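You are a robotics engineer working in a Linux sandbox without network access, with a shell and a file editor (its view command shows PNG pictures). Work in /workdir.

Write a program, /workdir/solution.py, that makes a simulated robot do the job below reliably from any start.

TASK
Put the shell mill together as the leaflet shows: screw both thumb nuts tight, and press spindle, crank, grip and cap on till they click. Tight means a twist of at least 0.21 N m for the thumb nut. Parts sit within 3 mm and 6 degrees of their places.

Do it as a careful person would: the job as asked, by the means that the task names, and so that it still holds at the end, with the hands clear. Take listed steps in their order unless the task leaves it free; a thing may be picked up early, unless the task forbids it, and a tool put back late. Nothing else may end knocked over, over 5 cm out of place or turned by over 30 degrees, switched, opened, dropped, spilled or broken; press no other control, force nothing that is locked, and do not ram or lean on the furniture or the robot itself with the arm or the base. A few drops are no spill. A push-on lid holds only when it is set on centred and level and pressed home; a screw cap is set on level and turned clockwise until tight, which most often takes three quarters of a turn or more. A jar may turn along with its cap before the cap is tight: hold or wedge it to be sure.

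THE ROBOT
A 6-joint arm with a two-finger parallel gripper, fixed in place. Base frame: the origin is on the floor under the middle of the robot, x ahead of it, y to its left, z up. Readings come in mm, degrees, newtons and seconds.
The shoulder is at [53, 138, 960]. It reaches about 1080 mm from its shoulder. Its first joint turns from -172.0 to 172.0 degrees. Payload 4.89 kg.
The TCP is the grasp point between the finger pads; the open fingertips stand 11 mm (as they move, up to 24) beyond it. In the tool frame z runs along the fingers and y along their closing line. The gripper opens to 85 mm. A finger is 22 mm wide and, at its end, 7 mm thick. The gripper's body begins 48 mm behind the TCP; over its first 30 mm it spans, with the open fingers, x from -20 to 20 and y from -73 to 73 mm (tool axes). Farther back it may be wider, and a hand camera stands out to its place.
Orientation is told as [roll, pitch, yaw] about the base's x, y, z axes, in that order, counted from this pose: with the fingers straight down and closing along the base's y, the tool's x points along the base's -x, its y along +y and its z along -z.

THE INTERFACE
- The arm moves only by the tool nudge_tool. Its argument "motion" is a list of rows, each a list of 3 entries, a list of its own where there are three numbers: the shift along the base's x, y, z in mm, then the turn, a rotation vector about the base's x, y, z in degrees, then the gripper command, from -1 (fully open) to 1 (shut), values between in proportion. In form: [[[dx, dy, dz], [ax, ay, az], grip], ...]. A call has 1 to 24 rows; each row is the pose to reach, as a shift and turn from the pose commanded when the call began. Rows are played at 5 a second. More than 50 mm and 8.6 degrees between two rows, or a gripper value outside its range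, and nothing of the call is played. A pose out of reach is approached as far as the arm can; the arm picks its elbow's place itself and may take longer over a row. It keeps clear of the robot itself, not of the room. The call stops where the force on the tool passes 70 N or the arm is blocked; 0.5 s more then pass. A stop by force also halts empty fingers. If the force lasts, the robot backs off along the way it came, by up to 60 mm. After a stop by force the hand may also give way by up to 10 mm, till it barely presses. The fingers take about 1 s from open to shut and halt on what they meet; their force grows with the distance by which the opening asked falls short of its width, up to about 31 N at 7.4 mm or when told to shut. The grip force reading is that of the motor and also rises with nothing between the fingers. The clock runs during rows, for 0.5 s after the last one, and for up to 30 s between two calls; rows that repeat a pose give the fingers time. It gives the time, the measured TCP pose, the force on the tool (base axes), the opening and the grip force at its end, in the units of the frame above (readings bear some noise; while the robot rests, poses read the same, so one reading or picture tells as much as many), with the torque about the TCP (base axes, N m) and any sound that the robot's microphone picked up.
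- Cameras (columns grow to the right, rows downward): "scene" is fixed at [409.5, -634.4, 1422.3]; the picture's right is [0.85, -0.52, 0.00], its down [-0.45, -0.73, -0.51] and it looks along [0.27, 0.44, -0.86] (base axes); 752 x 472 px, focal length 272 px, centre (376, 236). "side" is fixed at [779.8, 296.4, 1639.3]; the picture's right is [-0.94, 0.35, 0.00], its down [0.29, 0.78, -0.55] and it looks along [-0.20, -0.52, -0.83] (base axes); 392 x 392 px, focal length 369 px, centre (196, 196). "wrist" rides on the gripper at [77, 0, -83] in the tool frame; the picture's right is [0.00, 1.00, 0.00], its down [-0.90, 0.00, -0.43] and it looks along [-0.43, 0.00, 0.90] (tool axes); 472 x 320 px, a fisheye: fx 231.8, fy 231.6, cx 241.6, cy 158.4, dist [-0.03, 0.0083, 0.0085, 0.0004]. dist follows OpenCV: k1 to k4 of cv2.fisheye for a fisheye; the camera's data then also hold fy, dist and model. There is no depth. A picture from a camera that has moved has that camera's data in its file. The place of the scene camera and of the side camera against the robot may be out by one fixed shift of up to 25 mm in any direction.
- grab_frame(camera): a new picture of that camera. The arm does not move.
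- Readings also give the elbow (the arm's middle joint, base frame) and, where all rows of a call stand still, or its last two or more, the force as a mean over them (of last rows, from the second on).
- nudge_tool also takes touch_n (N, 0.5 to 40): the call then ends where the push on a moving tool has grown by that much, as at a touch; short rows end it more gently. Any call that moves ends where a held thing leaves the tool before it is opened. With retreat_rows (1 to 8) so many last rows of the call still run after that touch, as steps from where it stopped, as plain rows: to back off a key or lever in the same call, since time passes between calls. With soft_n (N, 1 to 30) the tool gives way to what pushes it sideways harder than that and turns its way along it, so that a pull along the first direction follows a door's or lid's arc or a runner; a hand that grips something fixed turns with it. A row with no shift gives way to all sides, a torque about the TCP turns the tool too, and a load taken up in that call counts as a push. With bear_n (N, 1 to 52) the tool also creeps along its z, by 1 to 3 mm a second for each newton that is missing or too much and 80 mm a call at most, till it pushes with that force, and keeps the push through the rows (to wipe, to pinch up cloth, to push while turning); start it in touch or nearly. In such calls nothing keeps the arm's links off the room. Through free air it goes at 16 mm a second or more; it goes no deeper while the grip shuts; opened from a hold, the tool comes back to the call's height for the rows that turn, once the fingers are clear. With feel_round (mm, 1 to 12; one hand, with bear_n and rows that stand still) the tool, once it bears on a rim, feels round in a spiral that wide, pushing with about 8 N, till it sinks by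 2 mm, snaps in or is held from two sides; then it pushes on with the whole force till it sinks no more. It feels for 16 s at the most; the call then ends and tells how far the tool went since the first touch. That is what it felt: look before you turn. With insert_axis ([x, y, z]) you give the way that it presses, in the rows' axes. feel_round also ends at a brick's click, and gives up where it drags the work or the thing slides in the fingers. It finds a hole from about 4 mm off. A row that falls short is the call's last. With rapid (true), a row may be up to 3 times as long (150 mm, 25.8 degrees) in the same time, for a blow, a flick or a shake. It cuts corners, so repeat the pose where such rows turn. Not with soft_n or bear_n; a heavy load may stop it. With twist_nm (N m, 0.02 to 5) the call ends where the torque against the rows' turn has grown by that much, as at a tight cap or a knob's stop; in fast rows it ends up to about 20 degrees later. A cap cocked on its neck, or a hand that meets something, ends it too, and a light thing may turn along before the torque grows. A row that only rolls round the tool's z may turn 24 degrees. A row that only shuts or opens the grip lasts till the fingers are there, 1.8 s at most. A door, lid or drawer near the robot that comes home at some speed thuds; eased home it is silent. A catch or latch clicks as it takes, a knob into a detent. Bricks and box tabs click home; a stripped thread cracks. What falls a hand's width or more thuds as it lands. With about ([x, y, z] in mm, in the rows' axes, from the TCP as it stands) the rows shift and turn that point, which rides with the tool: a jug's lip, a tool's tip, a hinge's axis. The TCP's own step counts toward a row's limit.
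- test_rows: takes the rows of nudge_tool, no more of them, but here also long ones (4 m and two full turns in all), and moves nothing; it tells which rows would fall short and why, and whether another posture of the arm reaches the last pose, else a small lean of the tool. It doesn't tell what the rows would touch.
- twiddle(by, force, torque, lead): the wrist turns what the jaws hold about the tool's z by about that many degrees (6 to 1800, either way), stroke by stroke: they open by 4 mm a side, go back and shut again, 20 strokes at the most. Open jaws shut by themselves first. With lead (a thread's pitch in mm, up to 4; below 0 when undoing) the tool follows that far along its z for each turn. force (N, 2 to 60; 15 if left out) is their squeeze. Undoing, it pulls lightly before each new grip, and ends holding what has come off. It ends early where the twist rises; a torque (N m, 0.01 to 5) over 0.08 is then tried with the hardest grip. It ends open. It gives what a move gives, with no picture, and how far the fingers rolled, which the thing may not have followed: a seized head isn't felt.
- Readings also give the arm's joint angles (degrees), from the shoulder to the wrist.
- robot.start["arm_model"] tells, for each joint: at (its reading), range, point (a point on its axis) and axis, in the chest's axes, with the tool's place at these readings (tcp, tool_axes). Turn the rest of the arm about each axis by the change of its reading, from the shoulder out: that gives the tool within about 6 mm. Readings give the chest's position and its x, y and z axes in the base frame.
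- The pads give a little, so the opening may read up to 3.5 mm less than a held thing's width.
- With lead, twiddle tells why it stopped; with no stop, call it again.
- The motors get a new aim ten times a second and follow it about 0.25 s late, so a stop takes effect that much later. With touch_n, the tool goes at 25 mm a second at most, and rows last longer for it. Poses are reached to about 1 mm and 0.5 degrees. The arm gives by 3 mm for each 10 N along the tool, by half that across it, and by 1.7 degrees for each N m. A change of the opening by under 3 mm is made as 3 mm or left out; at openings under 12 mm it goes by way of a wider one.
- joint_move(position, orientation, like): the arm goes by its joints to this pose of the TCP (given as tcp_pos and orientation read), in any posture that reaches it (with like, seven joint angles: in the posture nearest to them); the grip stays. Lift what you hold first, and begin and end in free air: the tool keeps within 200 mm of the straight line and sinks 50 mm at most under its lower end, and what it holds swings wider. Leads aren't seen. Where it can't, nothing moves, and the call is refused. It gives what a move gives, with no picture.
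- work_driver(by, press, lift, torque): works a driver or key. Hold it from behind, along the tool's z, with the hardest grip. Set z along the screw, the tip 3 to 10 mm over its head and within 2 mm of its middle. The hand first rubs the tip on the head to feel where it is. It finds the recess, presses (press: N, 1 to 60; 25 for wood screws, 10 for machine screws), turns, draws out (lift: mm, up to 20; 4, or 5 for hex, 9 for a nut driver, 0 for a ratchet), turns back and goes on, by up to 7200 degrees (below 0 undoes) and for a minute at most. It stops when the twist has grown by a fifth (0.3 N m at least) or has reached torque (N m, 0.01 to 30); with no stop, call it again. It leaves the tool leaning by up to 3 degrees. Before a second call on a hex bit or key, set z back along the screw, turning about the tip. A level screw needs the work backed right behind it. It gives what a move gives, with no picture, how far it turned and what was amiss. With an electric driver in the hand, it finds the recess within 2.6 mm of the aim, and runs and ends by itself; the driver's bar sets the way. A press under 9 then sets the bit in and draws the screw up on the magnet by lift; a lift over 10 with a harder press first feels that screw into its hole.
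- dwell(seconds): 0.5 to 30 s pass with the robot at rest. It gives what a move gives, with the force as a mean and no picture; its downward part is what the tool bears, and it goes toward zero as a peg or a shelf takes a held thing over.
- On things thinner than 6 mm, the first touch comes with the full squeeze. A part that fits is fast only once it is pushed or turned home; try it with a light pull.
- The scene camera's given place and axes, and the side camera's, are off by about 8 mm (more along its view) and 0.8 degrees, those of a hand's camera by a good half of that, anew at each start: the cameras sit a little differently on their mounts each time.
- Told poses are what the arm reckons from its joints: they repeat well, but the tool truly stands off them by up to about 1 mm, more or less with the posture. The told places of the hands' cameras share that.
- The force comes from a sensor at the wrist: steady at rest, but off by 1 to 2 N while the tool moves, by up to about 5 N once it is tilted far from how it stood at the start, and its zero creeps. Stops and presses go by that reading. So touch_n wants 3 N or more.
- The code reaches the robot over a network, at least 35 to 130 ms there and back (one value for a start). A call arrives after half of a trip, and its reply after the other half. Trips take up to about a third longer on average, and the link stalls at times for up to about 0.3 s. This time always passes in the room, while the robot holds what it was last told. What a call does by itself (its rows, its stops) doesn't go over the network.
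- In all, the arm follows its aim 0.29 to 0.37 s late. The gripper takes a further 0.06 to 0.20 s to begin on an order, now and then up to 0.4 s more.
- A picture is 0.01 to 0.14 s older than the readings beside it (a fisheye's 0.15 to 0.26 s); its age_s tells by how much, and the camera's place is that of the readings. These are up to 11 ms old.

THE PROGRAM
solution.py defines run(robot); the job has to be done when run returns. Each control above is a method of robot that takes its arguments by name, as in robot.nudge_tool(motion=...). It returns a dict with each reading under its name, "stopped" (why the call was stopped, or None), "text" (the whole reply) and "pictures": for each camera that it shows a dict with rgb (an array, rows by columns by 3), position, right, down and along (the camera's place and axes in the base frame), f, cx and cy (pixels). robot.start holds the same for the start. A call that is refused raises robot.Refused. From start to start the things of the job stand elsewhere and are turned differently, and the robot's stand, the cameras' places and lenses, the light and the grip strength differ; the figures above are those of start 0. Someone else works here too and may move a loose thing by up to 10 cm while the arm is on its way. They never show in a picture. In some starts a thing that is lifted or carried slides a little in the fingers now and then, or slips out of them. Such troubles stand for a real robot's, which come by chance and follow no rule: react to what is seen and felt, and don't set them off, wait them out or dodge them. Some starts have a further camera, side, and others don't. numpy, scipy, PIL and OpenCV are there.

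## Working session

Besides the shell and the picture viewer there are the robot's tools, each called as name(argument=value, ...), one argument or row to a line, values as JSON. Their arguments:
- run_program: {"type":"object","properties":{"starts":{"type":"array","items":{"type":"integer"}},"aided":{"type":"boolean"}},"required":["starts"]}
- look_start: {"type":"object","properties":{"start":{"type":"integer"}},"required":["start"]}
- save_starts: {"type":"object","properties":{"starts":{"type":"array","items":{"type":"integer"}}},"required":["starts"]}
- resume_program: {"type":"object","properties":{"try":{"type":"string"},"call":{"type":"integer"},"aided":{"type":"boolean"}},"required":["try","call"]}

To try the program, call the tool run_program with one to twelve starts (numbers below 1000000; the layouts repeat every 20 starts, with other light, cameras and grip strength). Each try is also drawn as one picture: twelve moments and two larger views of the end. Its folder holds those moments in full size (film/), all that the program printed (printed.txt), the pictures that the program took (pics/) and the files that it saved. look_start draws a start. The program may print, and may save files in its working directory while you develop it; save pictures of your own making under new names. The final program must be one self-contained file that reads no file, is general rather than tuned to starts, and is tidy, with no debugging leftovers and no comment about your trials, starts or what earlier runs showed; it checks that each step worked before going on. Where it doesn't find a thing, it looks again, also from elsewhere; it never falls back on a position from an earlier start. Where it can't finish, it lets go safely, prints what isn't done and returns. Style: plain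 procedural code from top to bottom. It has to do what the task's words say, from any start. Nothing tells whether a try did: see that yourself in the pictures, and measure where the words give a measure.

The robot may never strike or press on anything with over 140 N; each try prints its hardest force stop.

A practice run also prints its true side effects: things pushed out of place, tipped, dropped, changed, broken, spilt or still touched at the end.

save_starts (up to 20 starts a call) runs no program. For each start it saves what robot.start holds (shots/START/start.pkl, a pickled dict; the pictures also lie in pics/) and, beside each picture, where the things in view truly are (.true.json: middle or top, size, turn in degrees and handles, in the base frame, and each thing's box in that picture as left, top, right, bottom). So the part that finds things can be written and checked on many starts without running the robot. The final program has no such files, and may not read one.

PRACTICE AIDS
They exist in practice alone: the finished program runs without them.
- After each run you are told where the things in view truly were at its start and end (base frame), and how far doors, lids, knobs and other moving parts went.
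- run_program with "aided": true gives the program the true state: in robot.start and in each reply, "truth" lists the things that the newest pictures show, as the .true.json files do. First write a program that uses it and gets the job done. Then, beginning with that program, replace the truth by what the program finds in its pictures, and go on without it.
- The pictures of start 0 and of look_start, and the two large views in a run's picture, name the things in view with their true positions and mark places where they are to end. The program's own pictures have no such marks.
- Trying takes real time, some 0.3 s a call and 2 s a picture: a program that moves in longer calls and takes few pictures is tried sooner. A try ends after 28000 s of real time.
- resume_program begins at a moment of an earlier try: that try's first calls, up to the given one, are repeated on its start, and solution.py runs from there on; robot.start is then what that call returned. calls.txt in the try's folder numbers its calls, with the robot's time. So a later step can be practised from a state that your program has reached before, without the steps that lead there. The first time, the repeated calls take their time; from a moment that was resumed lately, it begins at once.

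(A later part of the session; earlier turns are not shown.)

```bash
cd /workdir; ls; wc -l src/*.py; cat build.sh; cat main_dev.py; cat dev.py
```

```text
__pycache__
ba.py
base.py
body.py
both.sh
build.sh
cal0.npy
cam.py
collect.py
core0.py
core1.py
d000_fallen_hopper.jpg
data.py
dev.py
dims.py
dims2.py
dims3.py
dims_1.py
exp1.py
exp2.py
exp_drag.py
exp_drop.py
exp_nut.py
exp_push.py
leaf.py
lg.sh
main_dev.py
mont.py
pics
rep.sh
replay.py
runs
shots
solution.py
src
start0
sub.py
t_board.py
t_cal.py
t_chroma.py
t_close.py
t_col.py
t_deck.py
t_dims.py
t_drag.py
t_dry.py
t_edge.py
t_find.py
t_hue.py
t_leaf.py
t_nut.py
t_prep.py
t_room.py
t_show.py
t_show2.py
t_site.py
t_slides.py
t_slips.py
t_syn.py
t_takes.py
t_top.py
t_truth.py
t_x.py
tools_truth.py
v
   82 src/a_geom.py
  123 src/b_models.py
  173 src/c_fit.py
  238 src/d_motion.py
   67 src/e_table.py
   53 src/e_tparts.py
  204 src/e_uparts.py
  148 src/f_grasp.py
  195 src/g_look.py
  216 src/h_handle.py
  242 src/i_build.py
   65 src/j_run.py
 1806 total
#!/bin/bash
cd /workdir; cat src/*.py dev.py "$@" > solution.py; python3 -m py_compile solution.py
_run = run
def run(robot): _run(Proxy(robot))


# ---------------------------------------------------------------- DEV
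import pickle, os, time, traceback
np.set_printoptions(precision=2, suppress=True, linewidth=200)
NAMES = {'mill drawer': 'drawer', 'coil spring': 'spring', 'cone burr': 'cone', 'ring burr': 'ring', 'red hopper': 'hopper', 'bridge bar': 'bar', 'blue spacer': 'spacer', 'mill spindle': 'spindle', 'thumb nut': 'nut', 'crank arm': 'crank', 'crank grip': 'grip', 'spindle cap': 'cap'}
class Proxy:
    def __init__(s, robot): s.r = robot; s.start = robot.start; s.Refused = robot.Refused; s.n = 0; s.spent = {}; s.t0 = time.time(); s.truth = robot.start.get('truth', []); s.log = open('log.txt', 'w')
    def __getattr__(s, name):
        f = getattr(s.r, name)
        def call(**k):
            t0 = time.time(); r = f(**k); s.n += 1; s.spent[name] = s.spent.get(name, 0) + time.time() - t0
            if 'truth' in r: s.truth = r['truth']
            if 'tcp_pos' in r:
                known = ('time', 'tcp_pos', 'orientation', 'contact_force', 'torque', 'width', 'grasp_force', 'joint angles', 'elbow', 'joints allow', 'chest', 'mean force', 'truth', 'stops so far')
                extra = [l for l in r['text'].split('\n') if not l.startswith(known)]
                p = apply(inv(W.site), np.array(r['tcp_pos']) + W.bias) if hasattr(W, 'site') else r['tcp_pos']
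                F = np.array(r['contact_force']) @ W.site[:3, :3] if hasattr(W, 'site') else 0
                print(s.n, name, len(k.get('motion', [])), {a: b for a, b in k.items() if a != 'motion'}, 't', r['time'], 'p', np.round(p, 1), 'F', np.round(F, 1), 'T', r['torque'], 'w', r['width'], r['grasp_force'], ' | '.join(extra), file=s.log, flush=True)
            else: print(s.n, name, k if name != 'test_rows' else r['text'], file=s.log, flush=True)
            return r
        return call
def say(*a):
    print('   #', *a, file=W.robot.log, flush=True)
def desc(pose, frame=None):
    T = inv(W.site if frame is None else frame) @ pose
    return f'{np.round(T[:3, 3], 1)} ax {np.round(np.degrees(np.arcsin(np.clip(T[:2, 2], -1, 1))), 1)} tilt {tilt(T):.1f} yaw {heading(T[:3, 0]):.1f}'
def true_pose(kind=None):
    return [(NAMES[t['name']], np.round(apply(inv(W.site), t['centre']), 1).tolist(), t['tilt'], t['yaw']) for t in W.robot.truth if t['name'] in NAMES and kind in (None, NAMES[t['name']])]
def keep(tag):
    pickle.dump({k: v for k, v in vars(W).items() if k not in ('robot', 'before', 'troubles')}, open(f'state_{tag}.pkl', 'wb')); say('KEEP', tag, 'sim', W.reply['time'], 'real', round(time.time() - W.robot.t0), {k: round(v) for k, v in W.robot.spent.items()}, 'cpu', round(time.process_time())); return ''
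def restore(robot, run, tag, n):
    import glob
    vars(W).update(pickle.load(open(glob.glob(f"/workdir/runs/{run:03d}_*/state_{tag}.pkl" if isinstance(run, int) else f"/workdir/runs/{run}/state_{tag}.pkl")[0], 'rb'))); W.robot = Proxy(robot); W.robot.n = n; W.troubles = []
def draw(name, view, items, size=400):
    P = [project(view, outline(s, T, view)[0]) for s, T in items]
    uv = project(view, apply(items[0][1], items[0][0].corners)); c = (uv.max(0) + uv.min(0)) / 2; k = size / ((uv.max(0) - uv.min(0)).max() + 30)
    A = np.array([[-k, 0, size / 2 + k * c[0]], [0, -k, size / 2 + k * c[1]]])
    im = cv2.warpAffine((255 * (view.image / 255) ** .65).astype(np.uint8), A, (size, size), flags=cv2.INTER_CUBIC)[:, :, ::-1].copy()
    for uv, col in zip(P, ((0, 255, 0), (255, 255, 0), (255, 0, 255))):
        for p in uv @ A[:, :2].T + A[:, 2]: cv2.circle(im, (int(p[0] * 8), int(p[1] * 8)), 8, col, -1, cv2.LINE_AA, 3)
    if name: cv2.imwrite(f'd{W.robot.n:03d}_{name}.png', im)
    return im

def miss(kind, pose):
    ts = [t for t in getattr(W.robot, 'truth', []) if NAMES.get(t['name']) == kind]
    if not ts: return ''
    m = apply(pose, SHAPES[kind].middle); t = min(ts, key=lambda t: norm(m - t['centre']))
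    return f"TRUTH-off {np.round((t['centre'] - m) @ W.site[:3, :3], 1)} tilt {t['tilt']}"
def draw_all(name, views, pose):
    shape = SHAPES[name.split('_')[-1]]
    cv2.imwrite(f'd{W.robot.n:03d}_{name}.jpg', np.hstack([draw(None, v, [(shape, pose)], 220) for v in views[-2:]])); return ''
def in_hand_report(view, pose, share):
    k = W.held.kind; now = inv(view.tool) @ pose; draw_all('hand_' + k, [view], pose)
    return np.round(apply(now - W.in_hand, SHAPES[k].middle), 1), np.round(rotvec(now @ inv(W.in_hand)), 1), round(share, 2), miss(k, view.tool @ W.in_hand)
def keep_views(tag, part, views):
    if tag == 'ex' and not W.fallen: return ''
    slim = lambda vs: [(v.lens, v.hand) for v in vs]
    pickle.dump(dict(W={k: v for k, v in vars(W).items() if k not in ('robot', 'before', 'reply', 'troubles')}, part=part, before=slim(W.before), views=slim(views), truth=W.robot.truth), open(f'k{W.robot.n:03d}_{tag}_{part.kind}.pkl', 'wb')); return ''
```

```bash
cd /workdir; cat src/a_geom.py src/b_models.py
```

```text
"""Puts the shell mill together: finds each part with the hand camera, fits its shape, and sets it in its place.

Lengths are in mm and angles in degrees.  A pose is a 4 x 4 matrix.  The mill's frame has its origin under the
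middle of the mill, x to the right, y to the back and z up.  A part's frame stands as the part does in the mill.
"""
from collections import Counter
from itertools import product
from types import SimpleNamespace

import cv2
import numpy as np
from numpy.linalg import inv, norm
from scipy.ndimage import maximum_filter1d, median_filter
from scipy.spatial.distance import cdist
from scipy.spatial.transform import Rotation

W = SimpleNamespace()  # what is known of the robot and the table


class Trouble(Exception):
    """A step did not work."""


class Lost(Trouble):
    """A thing is not where it was thought to be."""


# ---------------------------------------------------------------- poses

DOWN = np.diag([-1.0, 1.0, -1.0, 1.0])
UP = np.array([0.0, 0.0, 1.0])


def shift(x=0.0, y=0.0, z=0.0):
    pose = np.eye(4)
    pose[:3, 3] = x, y, z
    return pose


def turn(x=0.0, y=0.0, z=0.0):
    pose = np.eye(4)
    pose[:3, :3] = cv2.Rodrigues(np.radians([float(x), float(y), float(z)]))[0]
    return pose


def apply(pose, points):
    return np.asarray(points, float) @ pose[:3, :3].T + pose[:3, 3]


def unit(vectors):
    return vectors / (norm(vectors, axis=-1, keepdims=True) + 1e-12)


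def rotvec(pose):
    return Rotation.from_matrix(pose[..., :3, :3]).as_rotvec(degrees=True)


def about(point, motion):
    """The motion, made round a point."""
    return shift(*point) @ motion @ shift(*-np.asarray(point, float))


def tilt(pose):
    return np.degrees(np.arccos(np.clip(pose[2, 2], -1, 1)))


def heading(vector):
    return np.degrees(np.arctan2(vector[1], vector[0]))


def hand(yaw, lean=0.0):
    """The fingers down, the hand leaning towards yaw; a lean above zero raises the camera."""
    return turn(z=yaw) @ turn(y=lean) @ DOWN


def line(start, end, step, angle_step=7.0):
    """Evenly spaced poses from one pose to another."""
    way, swing = end[:3, 3] - start[:3, 3], rotvec(end @ inv(start))
    count = int(max(1, np.ceil(norm(way) / step), np.ceil(norm(swing) / angle_step)))
    return [shift(*way * s) @ about(start[:3, 3], turn(*swing * s)) @ start for s in np.arange(1, count + 1) / count]


# ---------------------------------------------------------------- shapes

def lathe(profile, at=np.eye(4), sides=24):
    """A turned solid from its closed profile of (radius, height)."""
    angles = np.arange(sides) * 2 * np.pi / sides
    grow = 2 / (1 + np.cos(np.pi / sides))
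    corners = [(grow * r * np.cos(a), grow * r * np.sin(a), z) for r, z in profile for a in angles]
    rings = [np.arange(sides) + sides * (i % len(profile)) for i in range(len(profile) + 1)]
    faces = [np.stack([a, np.roll(a, -1), np.roll(b, -1), b], 1) for a, b in zip(rings, rings[1:])]
    return apply(at, corners), np.vstack(faces)


def tube(inner, outer, low, high, at=np.eye(4), sides=24):
    return lathe([(inner, low), (outer, low), (outer, high), (inner, high)], at, sides)


def block(xs, ys, zs):
    faces = [(0, 1, 3, 2), (4, 6, 7, 5), (0, 4, 5, 1), (2, 3, 7, 6), (0, 2, 6, 4), (1, 5, 7, 3)]
    return np.array(list(product(sorted(xs), sorted(ys), sorted(zs))), float), np.array(faces)


def mesh(*solids):
    """Joins solids, and lists each edge with its two faces."""
    firsts = np.cumsum([0] + [len(corners) for corners, _ in solids])
    corners = np.vstack([corners for corners, _ in solids])
    faces = np.vstack([faces + first for (_, faces), first in zip(solids, firsts)])
    normals = np.cross(corners[faces[:, 2]] - corners[faces[:, 0]], corners[faces[:, 3]] - corners[faces[:, 1]])
    real = norm(normals, axis=1) > 1e-6
    faces, normals = faces[real], unit(normals[real])
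    sides = {}
    for number, face in enumerate(faces):
        for ends in zip(face, np.roll(face, 1)):
            sides.setdefault(tuple(sorted(ends)), []).append(number)
    edges = np.array([[*ends, *pair] for ends, pair in sides.items() if len(pair) == 2])
    low, high = corners.min(0), corners.max(0)
    return SimpleNamespace(corners=corners, faces=faces, normals=normals, edges=edges, middle=(low + high) / 2,
                           size=high - low, sharp=np.sum(normals[edges[:, 2]] * normals[edges[:, 3]], 1) < 0.6)


def skin(shape, step):
    """Points all over a shape."""
    points = []
    for a, b, c, d in shape.corners[shape.faces]:
        s = np.linspace(0, 1, int(max(norm(b - a), norm(c - d)) / step) + 2)[:, None, None]
        t = np.linspace(0, 1, int(norm(d - a) / step) + 2)[None, :, None]
        points.append(((a + s * (b - a)) * (1 - t) + (d + s * (c - d)) * t).reshape(-1, 3))
    points = np.vstack(points)
    return points[np.unique(np.round(points / (0.7 * step)), axis=0, return_index=True)[1]]


POST_X, POST_TOP = 52.0, 178.0
MILL = mesh(block((-78, 78), (-78, 78), (0, 10)), block((-66, 66), (-60, 64), (62.5, 74)),
            block((-62, -48), (-60, 60), (10, 62.5)), block((48, 62), (-60, 60), (10, 62.5)),
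            lathe([(20, 74), (33, 74), (33, 104), (25.6, 104), (25.6, 90), (20, 90)], sides=32),
            *[tube(0, 4, 74, POST_TOP, shift(x), 12) for x in (-POST_X, POST_X)])
corners, faces = block((-210, 210), (-96, 96), (0, 265))
LEAFLET = mesh((corners * np.where(corners[:, 2:] > 0, [1, 0.01, 1], 1), faces))
SHAPES = {
    'drawer': mesh(block((-53.5, 53.5), (-44, -36), (0, 50)), block((-45, 45), (-36, 64), (0, 4)),
                   block((-45, -41), (-36, 64), (0, 44)), block((41, 45), (-36, 64), (0, 44)),
                   block((-45, 45), (60, 64), (0, 44)),
                   lathe([(0, 44), (4, 44), (4, 54), (9, 54), (9, 63.5), (0, 63.5)], shift(z=27) @ turn(x=90), 12)),
    'spindle': mesh(lathe([(0, 0), (3.3, 0), (5, 2), (5, 140), (3.3, 142), (0, 142)], sides=16)),
    'spring': mesh(tube(6.5, 8, 0, 12)),
    'cone': mesh(lathe([(5.7, 0), (15.7, 0), (15.7, 8.5), (8.4, 22.5), (8.4, 28.2), (5.7, 28.2)])),
    'ring': mesh(lathe([(17.5, 0), (22.9, 0), (22.9, 22.5), (20.4, 22.5)], sides=32)),
    'hopper': mesh(lathe([(25, 0), (28.3, 0), (28.3, 11.5), (43, 33.5), (43, 46), (40, 46), (40, 35), (25, 12)], sides=40)),
    'bar': mesh(block((-66, 66), (-11, 11), (0, 10)),
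                *[tube(r, r + 0.01, -0.01, 10.01, shift(x), 16) for r, x in ((5.1, -POST_X), (6.0, 0), (5.1, POST_X))]),
    'nut': mesh(lathe([(4.4, 0), (6.6, 0), (6.6, 4.4), (13.2, 4.4), (13.2, 14.5), (4.4, 14.5)])),
    'spacer': mesh(tube(6.2, 9.9, 0, 23.2)),
    'crank': mesh(tube(5.5, 12, 0, 12), block((9.7, 83.5), (-7, 7), (0.01, 9)), tube(0, 11, 0, 12, shift(92)),
                  tube(0, 3, 12, 30, shift(92), 12)),
    'cap': mesh(lathe([(5.4, 0), (10, 0), (10, 11), (9.2, 12), (9.1, 15.6), (5, 16.7), (0, 17), (0, 12), (5.4, 12)])),
    'grip': mesh(lathe([(3.5, 0), (11, 0), (11, 19.5), (14.8, 25), (14.8, 33), (12.5, 37), (7, 39.5), (0, 40),
                        (0, 19), (3.5, 19)])),
    'holder': mesh(block((-18, 18), (-18, 18), (0, 28))),  # the block in which the spindle stands
    'mill': MILL,
}
SKINS = {kind: skin(shape, 2.5) for kind, shape in SHAPES.items()}

# The steps of the leaflet: each part, and where it ends in the mill's frame.
PLACES = {'drawer': shift(0, -24, 10), 'spindle': shift(z=64), 'spring': shift(z=77), 'cone': shift(z=89),
          'ring': shift(z=90), 'hopper': shift(z=104), 'bar': shift(z=150), 'left nut': shift(-POST_X, 0, 160),
          'right nut': shift(POST_X, 0, 160), 'spacer': shift(z=160), 'crank': shift(z=183),
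          'grip': shift(92, 0, 195), 'cap': shift(z=195)}

# Heights over a part's seat: where it first meets the mill, down to which it is led, and under which it counts as on.
ENTRIES = {'spindle': (13, -1, 7), 'spring': (129, 28, 40), 'cone': (117, 0, 8), 'ring': (116, 6.5, 9),
           'hopper': (102, -2, 4), 'bar': (56, -2, 4), 'nut': (18, 5, 12.5), 'spacer': (46, -2, 5), 'crank': (23, -1, 6),
           'grip': (18, -1, 6), 'cap': (11, -1, 6)}
EITHER_WAY_UP = ('spring', 'spacer', 'bar')
SNUG, TIGHT = [0.27], [0.44, 0.37, 0.3]  # N m at which a stroke ends; the nut keeps some 0.15 less, and needs 0.21
LEAD, THREAD = 1.25, 2150  # a nut's way in one turn, and the degrees from its first touch to its seat


def kind_of(name):
    return name.split()[-1]


def fingertip(width):
    """How far the fingertips stand beyond the TCP at this opening."""
    return 24.5 - 56 * (1 - np.sqrt(1 - (width / 114.3 - 0.087) ** 2))


def gripper(width, spare=0.0):
    """The fingers and their links in the tool's frame."""
    tip, half, solids = fingertip(width) + spare, width / 2, []
    for side in (-1, 1):
        solids += [block((-11 - spare, 11 + spare), (side * (half - spare), side * (half + 7 + spare)), (tip - 38, tip)),
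                   block((-8, 8), (side * (half + 7), side * (half + 14)), (tip - 40, tip - 14)),
                   block((-19, 19), (side * max(half - 2, 0), side * (half + 27)), (-48, tip - 40))]
    return solids


def hand_points(width):
    """Points all over the hand and its camera, in the tool's frame."""
    span = 55 + 18 * width / 85
    body = mesh(block((-20, 20), (-span, span), (-85, -48)), tube(0, 44, -170, -80, sides=12),
                block((30, 70), (-12, 12), (-135, -100)), block((60, 108), (-24, 24), (-125, -70)))
    return np.vstack([skin(mesh(*gripper(width)), 5.0), skin(body, 16.0)])
```

```bash
cd /workdir; cat src/c_fit.py src/d_motion.py
```

```text
# ---------------------------------------------------------------- fitting shapes to pictures

CAMERA = shift(77.0, 0.0, -83.4) @ turn(y=-25.5) @ turn(z=90)  # the hand camera in the tool's frame, as told


def edge_field(image):
    """For each pixel: how plain an edge runs there (0 to 1), as a vector at twice the angle of its normal."""
    x, y = [cv2.Sobel(image, -1, *order, scale=0.125) for order in ((1, 0), (0, 1))]
    field = np.dstack([np.sum(x * x - y * y, 2), np.sum(2 * x * y, 2)])
    strength = np.sqrt(norm(field, axis=2))
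    level = 0.75 * cv2.dilate(strength, np.ones((3, 3))) + 0.25 * strength
    plain = np.clip((strength - 2) / 10, 0, 1) * (strength / (level + 1e-6)) ** 2
    return (unit(field) * plain[..., None]).astype(np.float32)


def make_view(picture):
    told = np.eye(4)
    told[:3] = np.stack([picture[key] for key in ('right', 'down', 'along', 'position')], 1)
    told[:3, :3] = Rotation.from_matrix(told[:3, :3]).as_matrix()
    image = picture['rgb'].astype(np.float32)
    return SimpleNamespace(image=image, edges=edge_field(image), told=told, pose=told @ W.mount, lens=picture,
                           tool=told @ inv(CAMERA), screens=[])


def project(view, points):
    """Where points of the base frame lie in the picture."""
    local = (points - view.pose[:3, 3]) @ view.pose[:3, :3]
    lens = view.lens
    if lens.get('model') != 'fisheye':
        return local[..., :2] / np.maximum(local[..., 2:], 1e-3) * lens['f'] + [lens['cx'], lens['cy']]
    radius = np.hypot(local[..., 0], local[..., 1]) + 1e-9
    angle = np.arctan2(radius, local[..., 2])
    bent = angle * np.polyval([*lens['dist'][::-1], 1.0], angle ** 2)
    return local[..., :2] * (bent / radius)[..., None] * [lens['f'], lens['fy']] + [lens['cx'], lens['cy']]


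def in_picture(view, pixels):
    rows, columns = view.image.shape[:2]
    inside = np.all((pixels > 3) & (pixels < [columns - 4, rows - 4]), -1)
    if view.lens.get('model') == 'fisheye':
        inside &= norm(pixels - [view.lens['cx'], view.lens['cy']], axis=-1) < 235
    return inside


def facing(shape, eye):
    return np.sum(shape.normals * (eye - shape.corners[shape.faces[:, 0]]), 1) > 0


def hidden(shape, points, eye):
    """Which points the shape hides from the eye, all in the shape's frame."""
    front = facing(shape, eye)
    corners, normals, rays = shape.corners[shape.faces[front]] - eye, shape.normals[front], points - eye
    walls = np.cross(corners, np.roll(corners, -1, 1))
    within = np.ones((len(points), len(corners)), bool)
    for side in range(4):
        within &= rays @ walls[:, side].T <= 1e-6
    share = np.sum(normals * corners[:, 0], 1) / np.minimum(rays @ normals.T, -1e-9)
    return np.any(within & (share < 1 - 1.2 / norm(rays, axis=1)[:, None]), 1)


def screened(view, points, screens=()):
    """Which points of the base frame the hand or other known things hide in this view."""
    out = np.zeros(len(points), bool)
    for shape, pose in [*view.screens, *screens]:
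        back = inv(pose)
        out |= hidden(shape, apply(back, points), apply(back, view.pose[:3, 3]))
    return out


def outline(shape, pose, view, screens=(), spacing=2.5):
    """Points on the edges that the view should show, their directions, and which lie on the silhouette."""
    eye = apply(inv(pose), view.pose[:3, 3])
    front = facing(shape, eye)
    a, b = front[shape.edges[:, 2]], front[shape.edges[:, 3]]
    shown = (a != b) | (a & shape.sharp)
    starts, ends = shape.corners[shape.edges[shown, 0]], shape.corners[shape.edges[shown, 1]]
    lengths = norm(unit(ends - eye) - unit(starts - eye), axis=1) * view.lens['f'] + 1e-9
    total = np.cumsum(lengths)
    marks = np.arange(spacing / 2, total[-1], max(spacing, total[-1] / 700))
    i = np.searchsorted(total, marks)
    points = ends[i] - (ends - starts)[i] * ((total[i] - marks) / lengths[i])[:, None]
    seen = ~hidden(shape, points, eye)
    points = apply(pose, points)
    seen &= in_picture(view, project(view, points))
    seen[seen] = ~screened(view, points[seen], screens)
    return points[seen], unit(ends - starts)[i][seen] @ pose[:3, :3].T, (a != b)[shown][i][seen]


def across_edges(view, points, directions):
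    """For points on edges: their pixels, how those move with the points, and the way across each edge (x, y)."""
    pixels, *moved = project(view, points + 0.1 * np.eye(4, 3, -1)[:, None])
    slopes = (np.stack(moved, 2) - pixels[..., None]) / 0.1
    return pixels, slopes, (unit(np.einsum('nij,nj->ni', slopes, directions))[:, ::-1] * [1, -1]).T


def find_edges(view, points, directions, reach):
    """Searches across each model edge.  Gives the miss in pixels, its weight and its slope by the point's place."""
    pixels, slopes, (x, y) = across_edges(view, points, directions)
    across, along = np.stack([x, y], 1), np.stack([-y, x], 1)
    steps = np.arange(-np.ceil(reach) - 1, np.ceil(reach) + 1.1, 0.5)
    grid = pixels[:, None] + steps[:, None] * across[:, None]
    colours = sum(cv2.remap(view.image, (grid + k * along[:, None]).astype(np.float32), None, cv2.INTER_CUBIC)
                  for k in (-1, 0, 1)) / 3
    colours = np.maximum(colours, 1.0)
    colours = colours ** 2 / (colours.mean((1, 2), keepdims=True) + 0.6 * colours.max((1, 2), keepdims=True))  # as light
    contrast = norm(colours[:, 2:] - colours[:, :-2], axis=2)
    left, middle, right, steps = contrast[:, :-2], contrast[:, 1:-1], contrast[:, 2:], steps[2:-2]
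    merit = (middle >= left) * (middle >= right) * np.minimum(middle, 60) * np.exp(-0.5 * (steps / (0.6 * reach)) ** 2)
    best = np.arange(len(points)), merit.argmax(1)
    miss = steps[best[1]] + 0.25 * (left - right)[best] / np.minimum((left - 2 * middle + right)[best], -1e-6)
    weight = (merit[best] > 0) * np.clip((middle[best] - 4) / 16, 0, 1)
    return np.where(weight > 0, miss, 0), weight, np.einsum('ni,nij->nj', across, slopes)


def fit(shape, pose, views, spread=(10, 10, 10, 20, 20, 20), axes=np.eye(4), reaches=(5, 4, 3, 2, 1.5), screens=(),
        guess=None):
    """Moves a pose till the shape's edges lie on those in the views.  Gives it, and the share of edges found.

    spread says how far (mm, degrees) it may well lie from the guess, along and round the given axes.
    """
    guess = pose if guess is None else guess
    frame = np.kron(np.eye(2), axes[:3, :3].T) / np.array(spread, float)[:, None]
    share = 0.0
    for reach in reaches:
        middle, rows, misses, weights = apply(pose, shape.middle), [], [], []
        for view in views:
            points, directions, _ = outline(shape, pose, view, screens)
            if len(points) > 3:
                miss, weight, slope = find_edges(view, points, directions, reach)
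                rows.append(np.hstack([slope, np.radians(np.cross(points - middle, slope))]))
                misses.append(miss)
                weights.append(weight)
        if not rows:
            return pose, 0.0
        rows, misses, weights = np.vstack(rows), np.concatenate(misses), np.concatenate(weights)
        off = np.r_[middle - apply(guess, shape.middle), rotvec(pose @ inv(guess))]
        step = np.zeros(6)
        for _ in range(5):
            trusted = rows.T * weights / (1 + ((misses - rows @ step) / (reach / 3)) ** 2)
            step = np.linalg.solve(trusted @ rows + frame.T @ frame, trusted @ misses - frame.T @ frame @ off)
        pose = shift(*step[:3]) @ about(middle, turn(*step[3:])) @ pose
        share = np.mean(np.sqrt(weights) * np.exp(-0.5 * ((misses - rows @ step) / 0.7) ** 2))
    return pose, share


def calibrate(views, reaches):
    """Fits the mill's place and the hand camera's true seat on its mount to several views at once."""
    for reach in reaches:
        rows, misses, weights = [], [], []
        for view in views:
            view.pose = view.told @ W.mount
            points, directions, _ = outline(MILL, W.mill, view)
            above = apply(inv(W.mill), points)[:, 2] > 12
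            miss, weight, slope = find_edges(view, points[above], directions[above], reach)
            axes, rays = view.pose[:3, :3], points[above] - view.pose[:3, 3]
            swing = np.cross(points[above] - W.mill[:3, 3], slope)[:, 2:]
            rows.append(np.hstack([slope, np.radians(swing), -slope @ axes, -np.radians(np.cross(rays, slope)) @ axes]))
            misses.append(miss)
            weights.append(weight)
        rows, misses, weights = np.vstack(rows), np.concatenate(misses), np.concatenate(weights)
        stiffness = np.diag(1 / np.array([50, 50, 50, 20, 2, 2, 2, 0.2, 0.2, 0.2]) ** 2)
        off = np.r_[np.zeros(4), W.mount[:3, 3], rotvec(W.mount)]
        step = np.zeros(10)
        for _ in range(6):
            trusted = rows.T * weights / (1 + ((misses - rows @ step) / (reach / 3)) ** 2)
            step = np.linalg.solve(trusted @ rows + stiffness, trusted @ misses - stiffness @ off)
        W.mill = shift(*step[:3]) @ W.mill @ turn(z=step[3])
        W.mount = W.mount @ shift(*step[4:7]) @ turn(*step[7:])
    for view in views:
        view.pose = view.told @ W.mount
    return np.mean(np.sqrt(weights) * np.exp(-0.5 * ((misses - rows @ step) / 0.7) ** 2))


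# ---------------------------------------------------------------- the arm

JOINTS = [0, 1, 3, 4, 5, 6]  # the readings that belong to real joints
WRIST = 242.0  # how far behind the TCP the last two axes cross


def arm_links(angles):
    """For rows of joint angles: the tool's pose, and a point on each joint's axis with that axis."""
    model = W.arm
    pose, points, axes = np.tile(W.chest, (len(angles), 1, 1)), [], []
    for column, joint in enumerate(JOINTS):
        point, axis = np.array(model['point'][joint]), unit(np.array(model['axis'][joint]))
        points.append(pose[:, :3, :3] @ point + pose[:, :3, 3])
        axes.append(pose[:, :3, :3] @ axis)
        step = np.tile(np.eye(4), (len(angles), 1, 1))
        step[:, :3, :3] = Rotation.from_rotvec(np.outer(angles[:, column] - model['at'][joint], axis), True).as_matrix()
        step[:, :3, 3] = point - step[:, :3, :3] @ point
        pose = pose @ step
    tool = shift(*model['tcp'])
    tool[:3, :3] = Rotation.from_matrix(np.array(model['tool_axes']).T).as_matrix()
    return pose @ tool, np.stack(points, 1), np.stack(axes, 1)


def arm_angles(poses, slack=0):
    """The elbow-up joint angles for these poses of the tool, and which of them the arm takes with ease."""
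    poses = np.array(poses)
    wrists = poses[:, :3, 3] - WRIST * poses[:, :3, 2]
    base = np.degrees(np.arctan2(wrists[:, 1], wrists[:, 0]) - np.arcsin(133 / np.maximum(norm(wrists[:, :2], axis=1), 140)))
    angles = np.tile([0.0, 15, 95, 110, 90, 0], (len(poses), 1))
    angles[:, 0] = base
    left = np.swapaxes(arm_links(angles)[0][:, :3, :3], 1, 2) @ poses[:, :3, :3]
    angles[:, 5] = np.degrees(np.arctan2(left[:, 1, 0] - left[:, 0, 1], left[:, 0, 0] + left[:, 1, 1]))
    for _ in range(12):
        tools, points, axes = arm_links(angles)
        swing = np.radians(rotvec(poses[:, :3, :3] @ np.swapaxes(tools[:, :3, :3], 1, 2)))
        miss = np.hstack([(poses - tools)[:, :3, 3] / 300, swing])
        moves = np.concatenate([np.cross(axes, tools[:, None, :3, 3] - points) / 300, axes], 2)
        step = np.linalg.solve(moves @ np.swapaxes(moves, 1, 2) + 1e-3 * np.eye(6), moves @ miss[..., None])[..., 0]
        angles += np.degrees(step / np.maximum(1, np.abs(step).max(1, keepdims=True) / 0.5))
    angles[:, 5] = (angles[:, 5] + 180) % 360 - 180
    within = np.all((angles + slack > [-102, -80, 22, -40, 25, -160]) & (angles - slack < [160, 100, 150, 240, 155, 160]), 1)
    return angles, within & (norm(miss, axis=1) < 0.01)


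def note(reply):
    """Keeps a reply's readings."""
    W.reply = reply
    W.read = shift(*reply['tcp_pos'])
    W.read[:3, :3] = Rotation.from_euler('xyz', reply['orientation'], degrees=True).as_matrix() @ DOWN[:3, :3]
    W.tool = shift(*W.bias) @ W.read
    W.width, W.angles = reply['width'], np.array(reply['joint angles'])[JOINTS]
    W.force = np.array(reply.get('mean force', reply['contact_force']))
    W.clicks += any(line.startswith('heard') and 'snap' in line for line in reply['text'].splitlines())
    return reply


def play(poses, opening=None, rest=0, **options):
    """Leads the tool through the poses.  Gives why it stopped short, or None."""
    W.opening = W.opening if opening is None else opening
    grip = float(np.clip(1 - W.opening / 42.5, -1, 1))
    poses = list(poses) + [poses[-1]] * rest
    while poses:
        count = len(poses) if len(poses) <= 24 else min(24, len(poses) - rest - 1)
        batch, poses = poses[:count], poses[count:]
        rows = [[(pose[:3, 3] - W.aim[:3, 3]).tolist(), rotvec(pose @ inv(W.aim)).tolist(), grip] for pose in batch]
        reply = note(W.robot.nudge_tool(motion=rows, **options))
        stopped = reply['stopped'] or ('out of reach' if 'out of reach' in reply['text'] else None)
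        W.aim = batch[-1]
        astray = norm((W.aim - W.tool)[:3, 3]) > 1.2 or norm(rotvec(W.aim @ inv(W.tool))) > 0.6
        if stopped or 'bear_n' in options or (astray and rest and not poses and norm(W.force) < 6):
            W.aim = W.tool
        if stopped:
            return stopped
    return None


def move(pose, step=15.0, opening=None, rest=0, **options):
    return play(line(W.aim, pose, step), opening, rest, **options)


def set_opening(width, **options):
    play([W.aim], width, rest=2, **options)


def snap():
    """A view from the hand camera.  Its pose also tells the small fixed error of the tool's readings."""
    view = make_view(W.robot.grab_frame(camera='wrist')['pictures']['wrist'])
    view.hand = [*gripper(W.width, 1.0), block((-22, 22), (-75, 75), (-70, -44))]
    view.screens = [(mesh(*view.hand), view.tool)]
    change = (view.tool[:3, 3] - W.tool[:3, 3]) * (0.3 if W.bias.any() else 1.0)
    W.bias, W.tool, W.aim = W.bias + change, shift(*change) @ W.tool, shift(*change) @ W.aim
    return view


# ---------------------------------------------------------------- keeping clear

CELL, CORNER, CELLS = 2.0, np.array([-640.0, -340.0]), (640, 400)  # a map of heights in the board's frame
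BOARD = (-340, 340, -190, 90)  # the white board's edges in the board's frame
BOARD_THICK, TABLE_FRONT = 10.0, -232.0
BOARD_SHAPE = mesh(block(BOARD[:2], BOARD[2:], (-BOARD_THICK, 0)))


def cells(points):
    """The map's cells under points of the board's frame."""
    index = ((points[..., :2] - CORNER) / CELL).astype(int)
    return np.clip(index[..., 0], 0, CELLS[0] - 1), np.clip(index[..., 1], 0, CELLS[1] - 1)


def ground(points, margin=0.0):
    """The height of the board or the table under points of the board's frame; a margin of the board is left out."""
    x, y = points[..., 0], points[..., 1]
    inside = np.min([x - BOARD[0], BOARD[1] - x, y - BOARD[2], BOARD[3] - y], 0)
    return np.where(inside > margin, 0.0, -BOARD_THICK)


def height_map(without=None):
    """The heights of all that is known to stand on the table, a little widened."""
    heights = np.maximum(W.fixed, W.clutter)
    for part in W.parts:
        if part is not without and part is not W.held:
            points = apply(inv(W.site) @ part.pose, SKINS[part.kind])
            np.maximum.at(heights, cells(points), points[:, 2] + 2)
    return cv2.dilate(heights, np.ones((3, 3), np.uint8))


def room(poses, points, heights):
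    """For each pose of the tool, how far these points of it stay above the map."""
    local = inv(W.site) @ np.array(poses)
    points = points @ np.swapaxes(local[:, :3, :3], 1, 2) + local[:, None, :3, 3]
    return (points[..., 2] - heights[cells(points)]).min(1)


def arm_room(angles, heights):
    """For each posture, how far the wrist and the forearm stay above the map."""
    tools, points, axes = arm_links(angles)
    wrist = tools[:, :3, 3] - WRIST * tools[:, :3, 2]
    joints = [points[:, 5], wrist, points[:, 4], points[:, 3], (points[:, 3] * 3 + points[:, 2]) / 4]
    centres = np.stack(joints + [(a + b) / 2 for a, b in zip(joints, joints[1:])], 1)
    ball = 68 * unit(np.array([p for p in product((-2, -1, 0, 1, 2), (-2, -1, 0, 1, 2), (-2, -1, 0)) if any(p)], float))
    points = apply(inv(W.site), (centres[:, 1:, None] + ball).reshape(len(angles), -1, 3))
    wide = cv2.dilate(heights, np.ones((15, 15), np.uint8))
    return (points[..., 2] - wide[cells(points)]).min(1)


def carried_points(width):
    points = hand_points(width)
    return points if W.held is None else np.vstack([points, apply(W.in_hand, SKINS[W.held.kind][::3])])


def roof(heights):
    """The taut line over evenly spaced heights."""
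    corners = [0]
    while corners[-1] < len(heights) - 1:
        rest = heights[corners[-1] + 1:] - heights[corners[-1]]
        corners.append(corners[-1] + 1 + np.argmax(rest / np.arange(1, len(rest) + 1)))
    return np.interp(np.arange(len(heights)), corners, heights[corners])


def way_to(goal, opening):
    """A path to a pose, no higher than is needed to clear what stands in the way, and within the arm's reach."""
    angles, heights = arm_angles([goal])[0][0], height_map()
    wide = cv2.dilate(heights, np.ones((9, 9), np.uint8))
    points = carried_points(max(W.width, opening))
    start, end = W.aim[:3, 3], goal[:3, 3]
    shares = np.linspace(0, 1, int(max(norm(end - start) / 12, norm(angles - W.angles) / 3)) + 3)
    path = arm_links(W.angles + np.outer(shares, angles - W.angles))[0]
    path[0], path[-1] = W.aim, goal
    outward = unit((start + end) * [1, 1, 0])
    for bend in (0, 60, -60, 130, -130, 220):
        path[:, :3, 3] = start + np.outer(shares, end - start) - bend * np.outer(np.sin(np.pi * shares), outward)
        for _ in range(2):
            lack = np.maximum(12 - room(path, points, wide), 6 - arm_room(arm_angles(path)[0], heights))
            path[:, 2, 3] = roof(path[:, 2, 3] + maximum_filter1d(np.maximum(lack, 0), 3))
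        if arm_angles(path, slack=8)[1].all():
            return [W.aim, *path, goal]
    raise Trouble('there is no free way for the hand')


def travel(goal, opening=None, rest=2):
    """Goes to a pose through free air."""
    opening = W.opening if opening is None else opening
    stopped = play(paced(way_to(goal, opening)), opening, rest)
    if not stopped and rest and 1.5 < norm((W.tool - goal)[:3, 3]) < 15:
        stopped = move(goal, 4, rest=rest, touch_n=6)
    if stopped or (rest and norm((W.tool - goal)[:3, 3]) > 5):
        raise Trouble(stopped or 'the arm did not get there')


def paced(poses):
    """Rows along a path that start and end gently and slow down at its corners."""
    fine = [poses[0]]
    for pose in poses[1:]:
        fine += line(fine[-1], pose, 3.0, 0.8)
    fine = np.array(fine)
    ways = np.diff(fine[:, :3, 3], axis=0)
    costs = np.maximum(norm(ways, axis=1) / 40, norm(rotvec(fine[1:] @ inv(fine[:-1])), axis=1) / 7.4)
    slow = np.r_[1, norm(np.diff(unit(ways), axis=0), axis=1) > 0.7].astype(float)
    slow[-1] = 1
    done = np.cumsum(costs)
    nearest = np.abs(done[:, None] - done[slow > 0]).min(1)
    clock = np.cumsum(costs / np.clip(np.sqrt(nearest + 0.05), 0.3, 1))
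    ticks = np.linspace(0, clock[-1], int(np.ceil(clock[-1])) + 2)[1:]
    return list(fine[1:][np.minimum(np.searchsorted(clock, ticks), len(clock) - 1)])[:-1] + [poses[-1]]


def camera_pose(target, yaw, pitch, distance):
    """The tool's pose at which its camera looks at a point from this far, pitch degrees under the level."""
    pose = hand(heading(W.site[:3, 0]) + yaw, pitch - 64.5)
    camera = pose @ CAMERA @ W.mount
    return shift(*(target - distance * camera[:3, 2] - camera[:3, 3])) @ pose


def look(pose, opening=None):
    travel(pose, opening, rest=3)
    return snap()


def viewpoint(target, distance, pitch, taken=(), without=None):
    """The handiest pose from which the camera sees a point at about this pitch, well apart from the views taken."""
    choices = np.array(list(product(range(0, 360, 30), (45, 55, 65, 78, 90), (1, 1.3))), float)
    poses = np.array([camera_pose(target, yaw, slope, distance * far) for yaw, slope, far in choices])
    eyes = (poses @ CAMERA)[:, :3, 3]
    angles, easy = arm_angles(poses)
    heights = height_map()
    wide = cv2.dilate(heights, np.ones((9, 9), np.uint8))
    easy &= (room(poses, carried_points(W.width), wide) > 12) & (arm_room(angles, heights) > 8)
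    rays = apply(inv(W.site), target + (eyes - target)[:, None] * np.linspace(0.12, 1, 40)[:, None])
    blocked = np.any(rays[..., 2] < cv2.dilate(height_map(without), np.ones((7, 7), np.uint8))[cells(rays)], 1)
    costs = np.abs(angles - W.angles).max(1) / 12 + np.abs(choices[:, 1] - pitch) / 4 + 20 * choices[:, 2] + 30 * blocked
    costs += np.clip(50 - angles[:, 2], 0, None) / 4 + np.clip(np.abs(angles[:, 5]) - 110, 0, None) / 10
    for view in taken:
        costs += 25 * (unit(eyes - target) @ unit(view.pose[:3, 3] - target) > np.cos(np.radians(32)))
    costs += W.random.uniform(0, 12 if W.troubles else 0, len(costs))  # after a failure, look from elsewhere
    if not easy.any():
        raise Lost('there is no place to look from')
    return poses[np.argmin(np.where(easy, costs, np.inf))]
```

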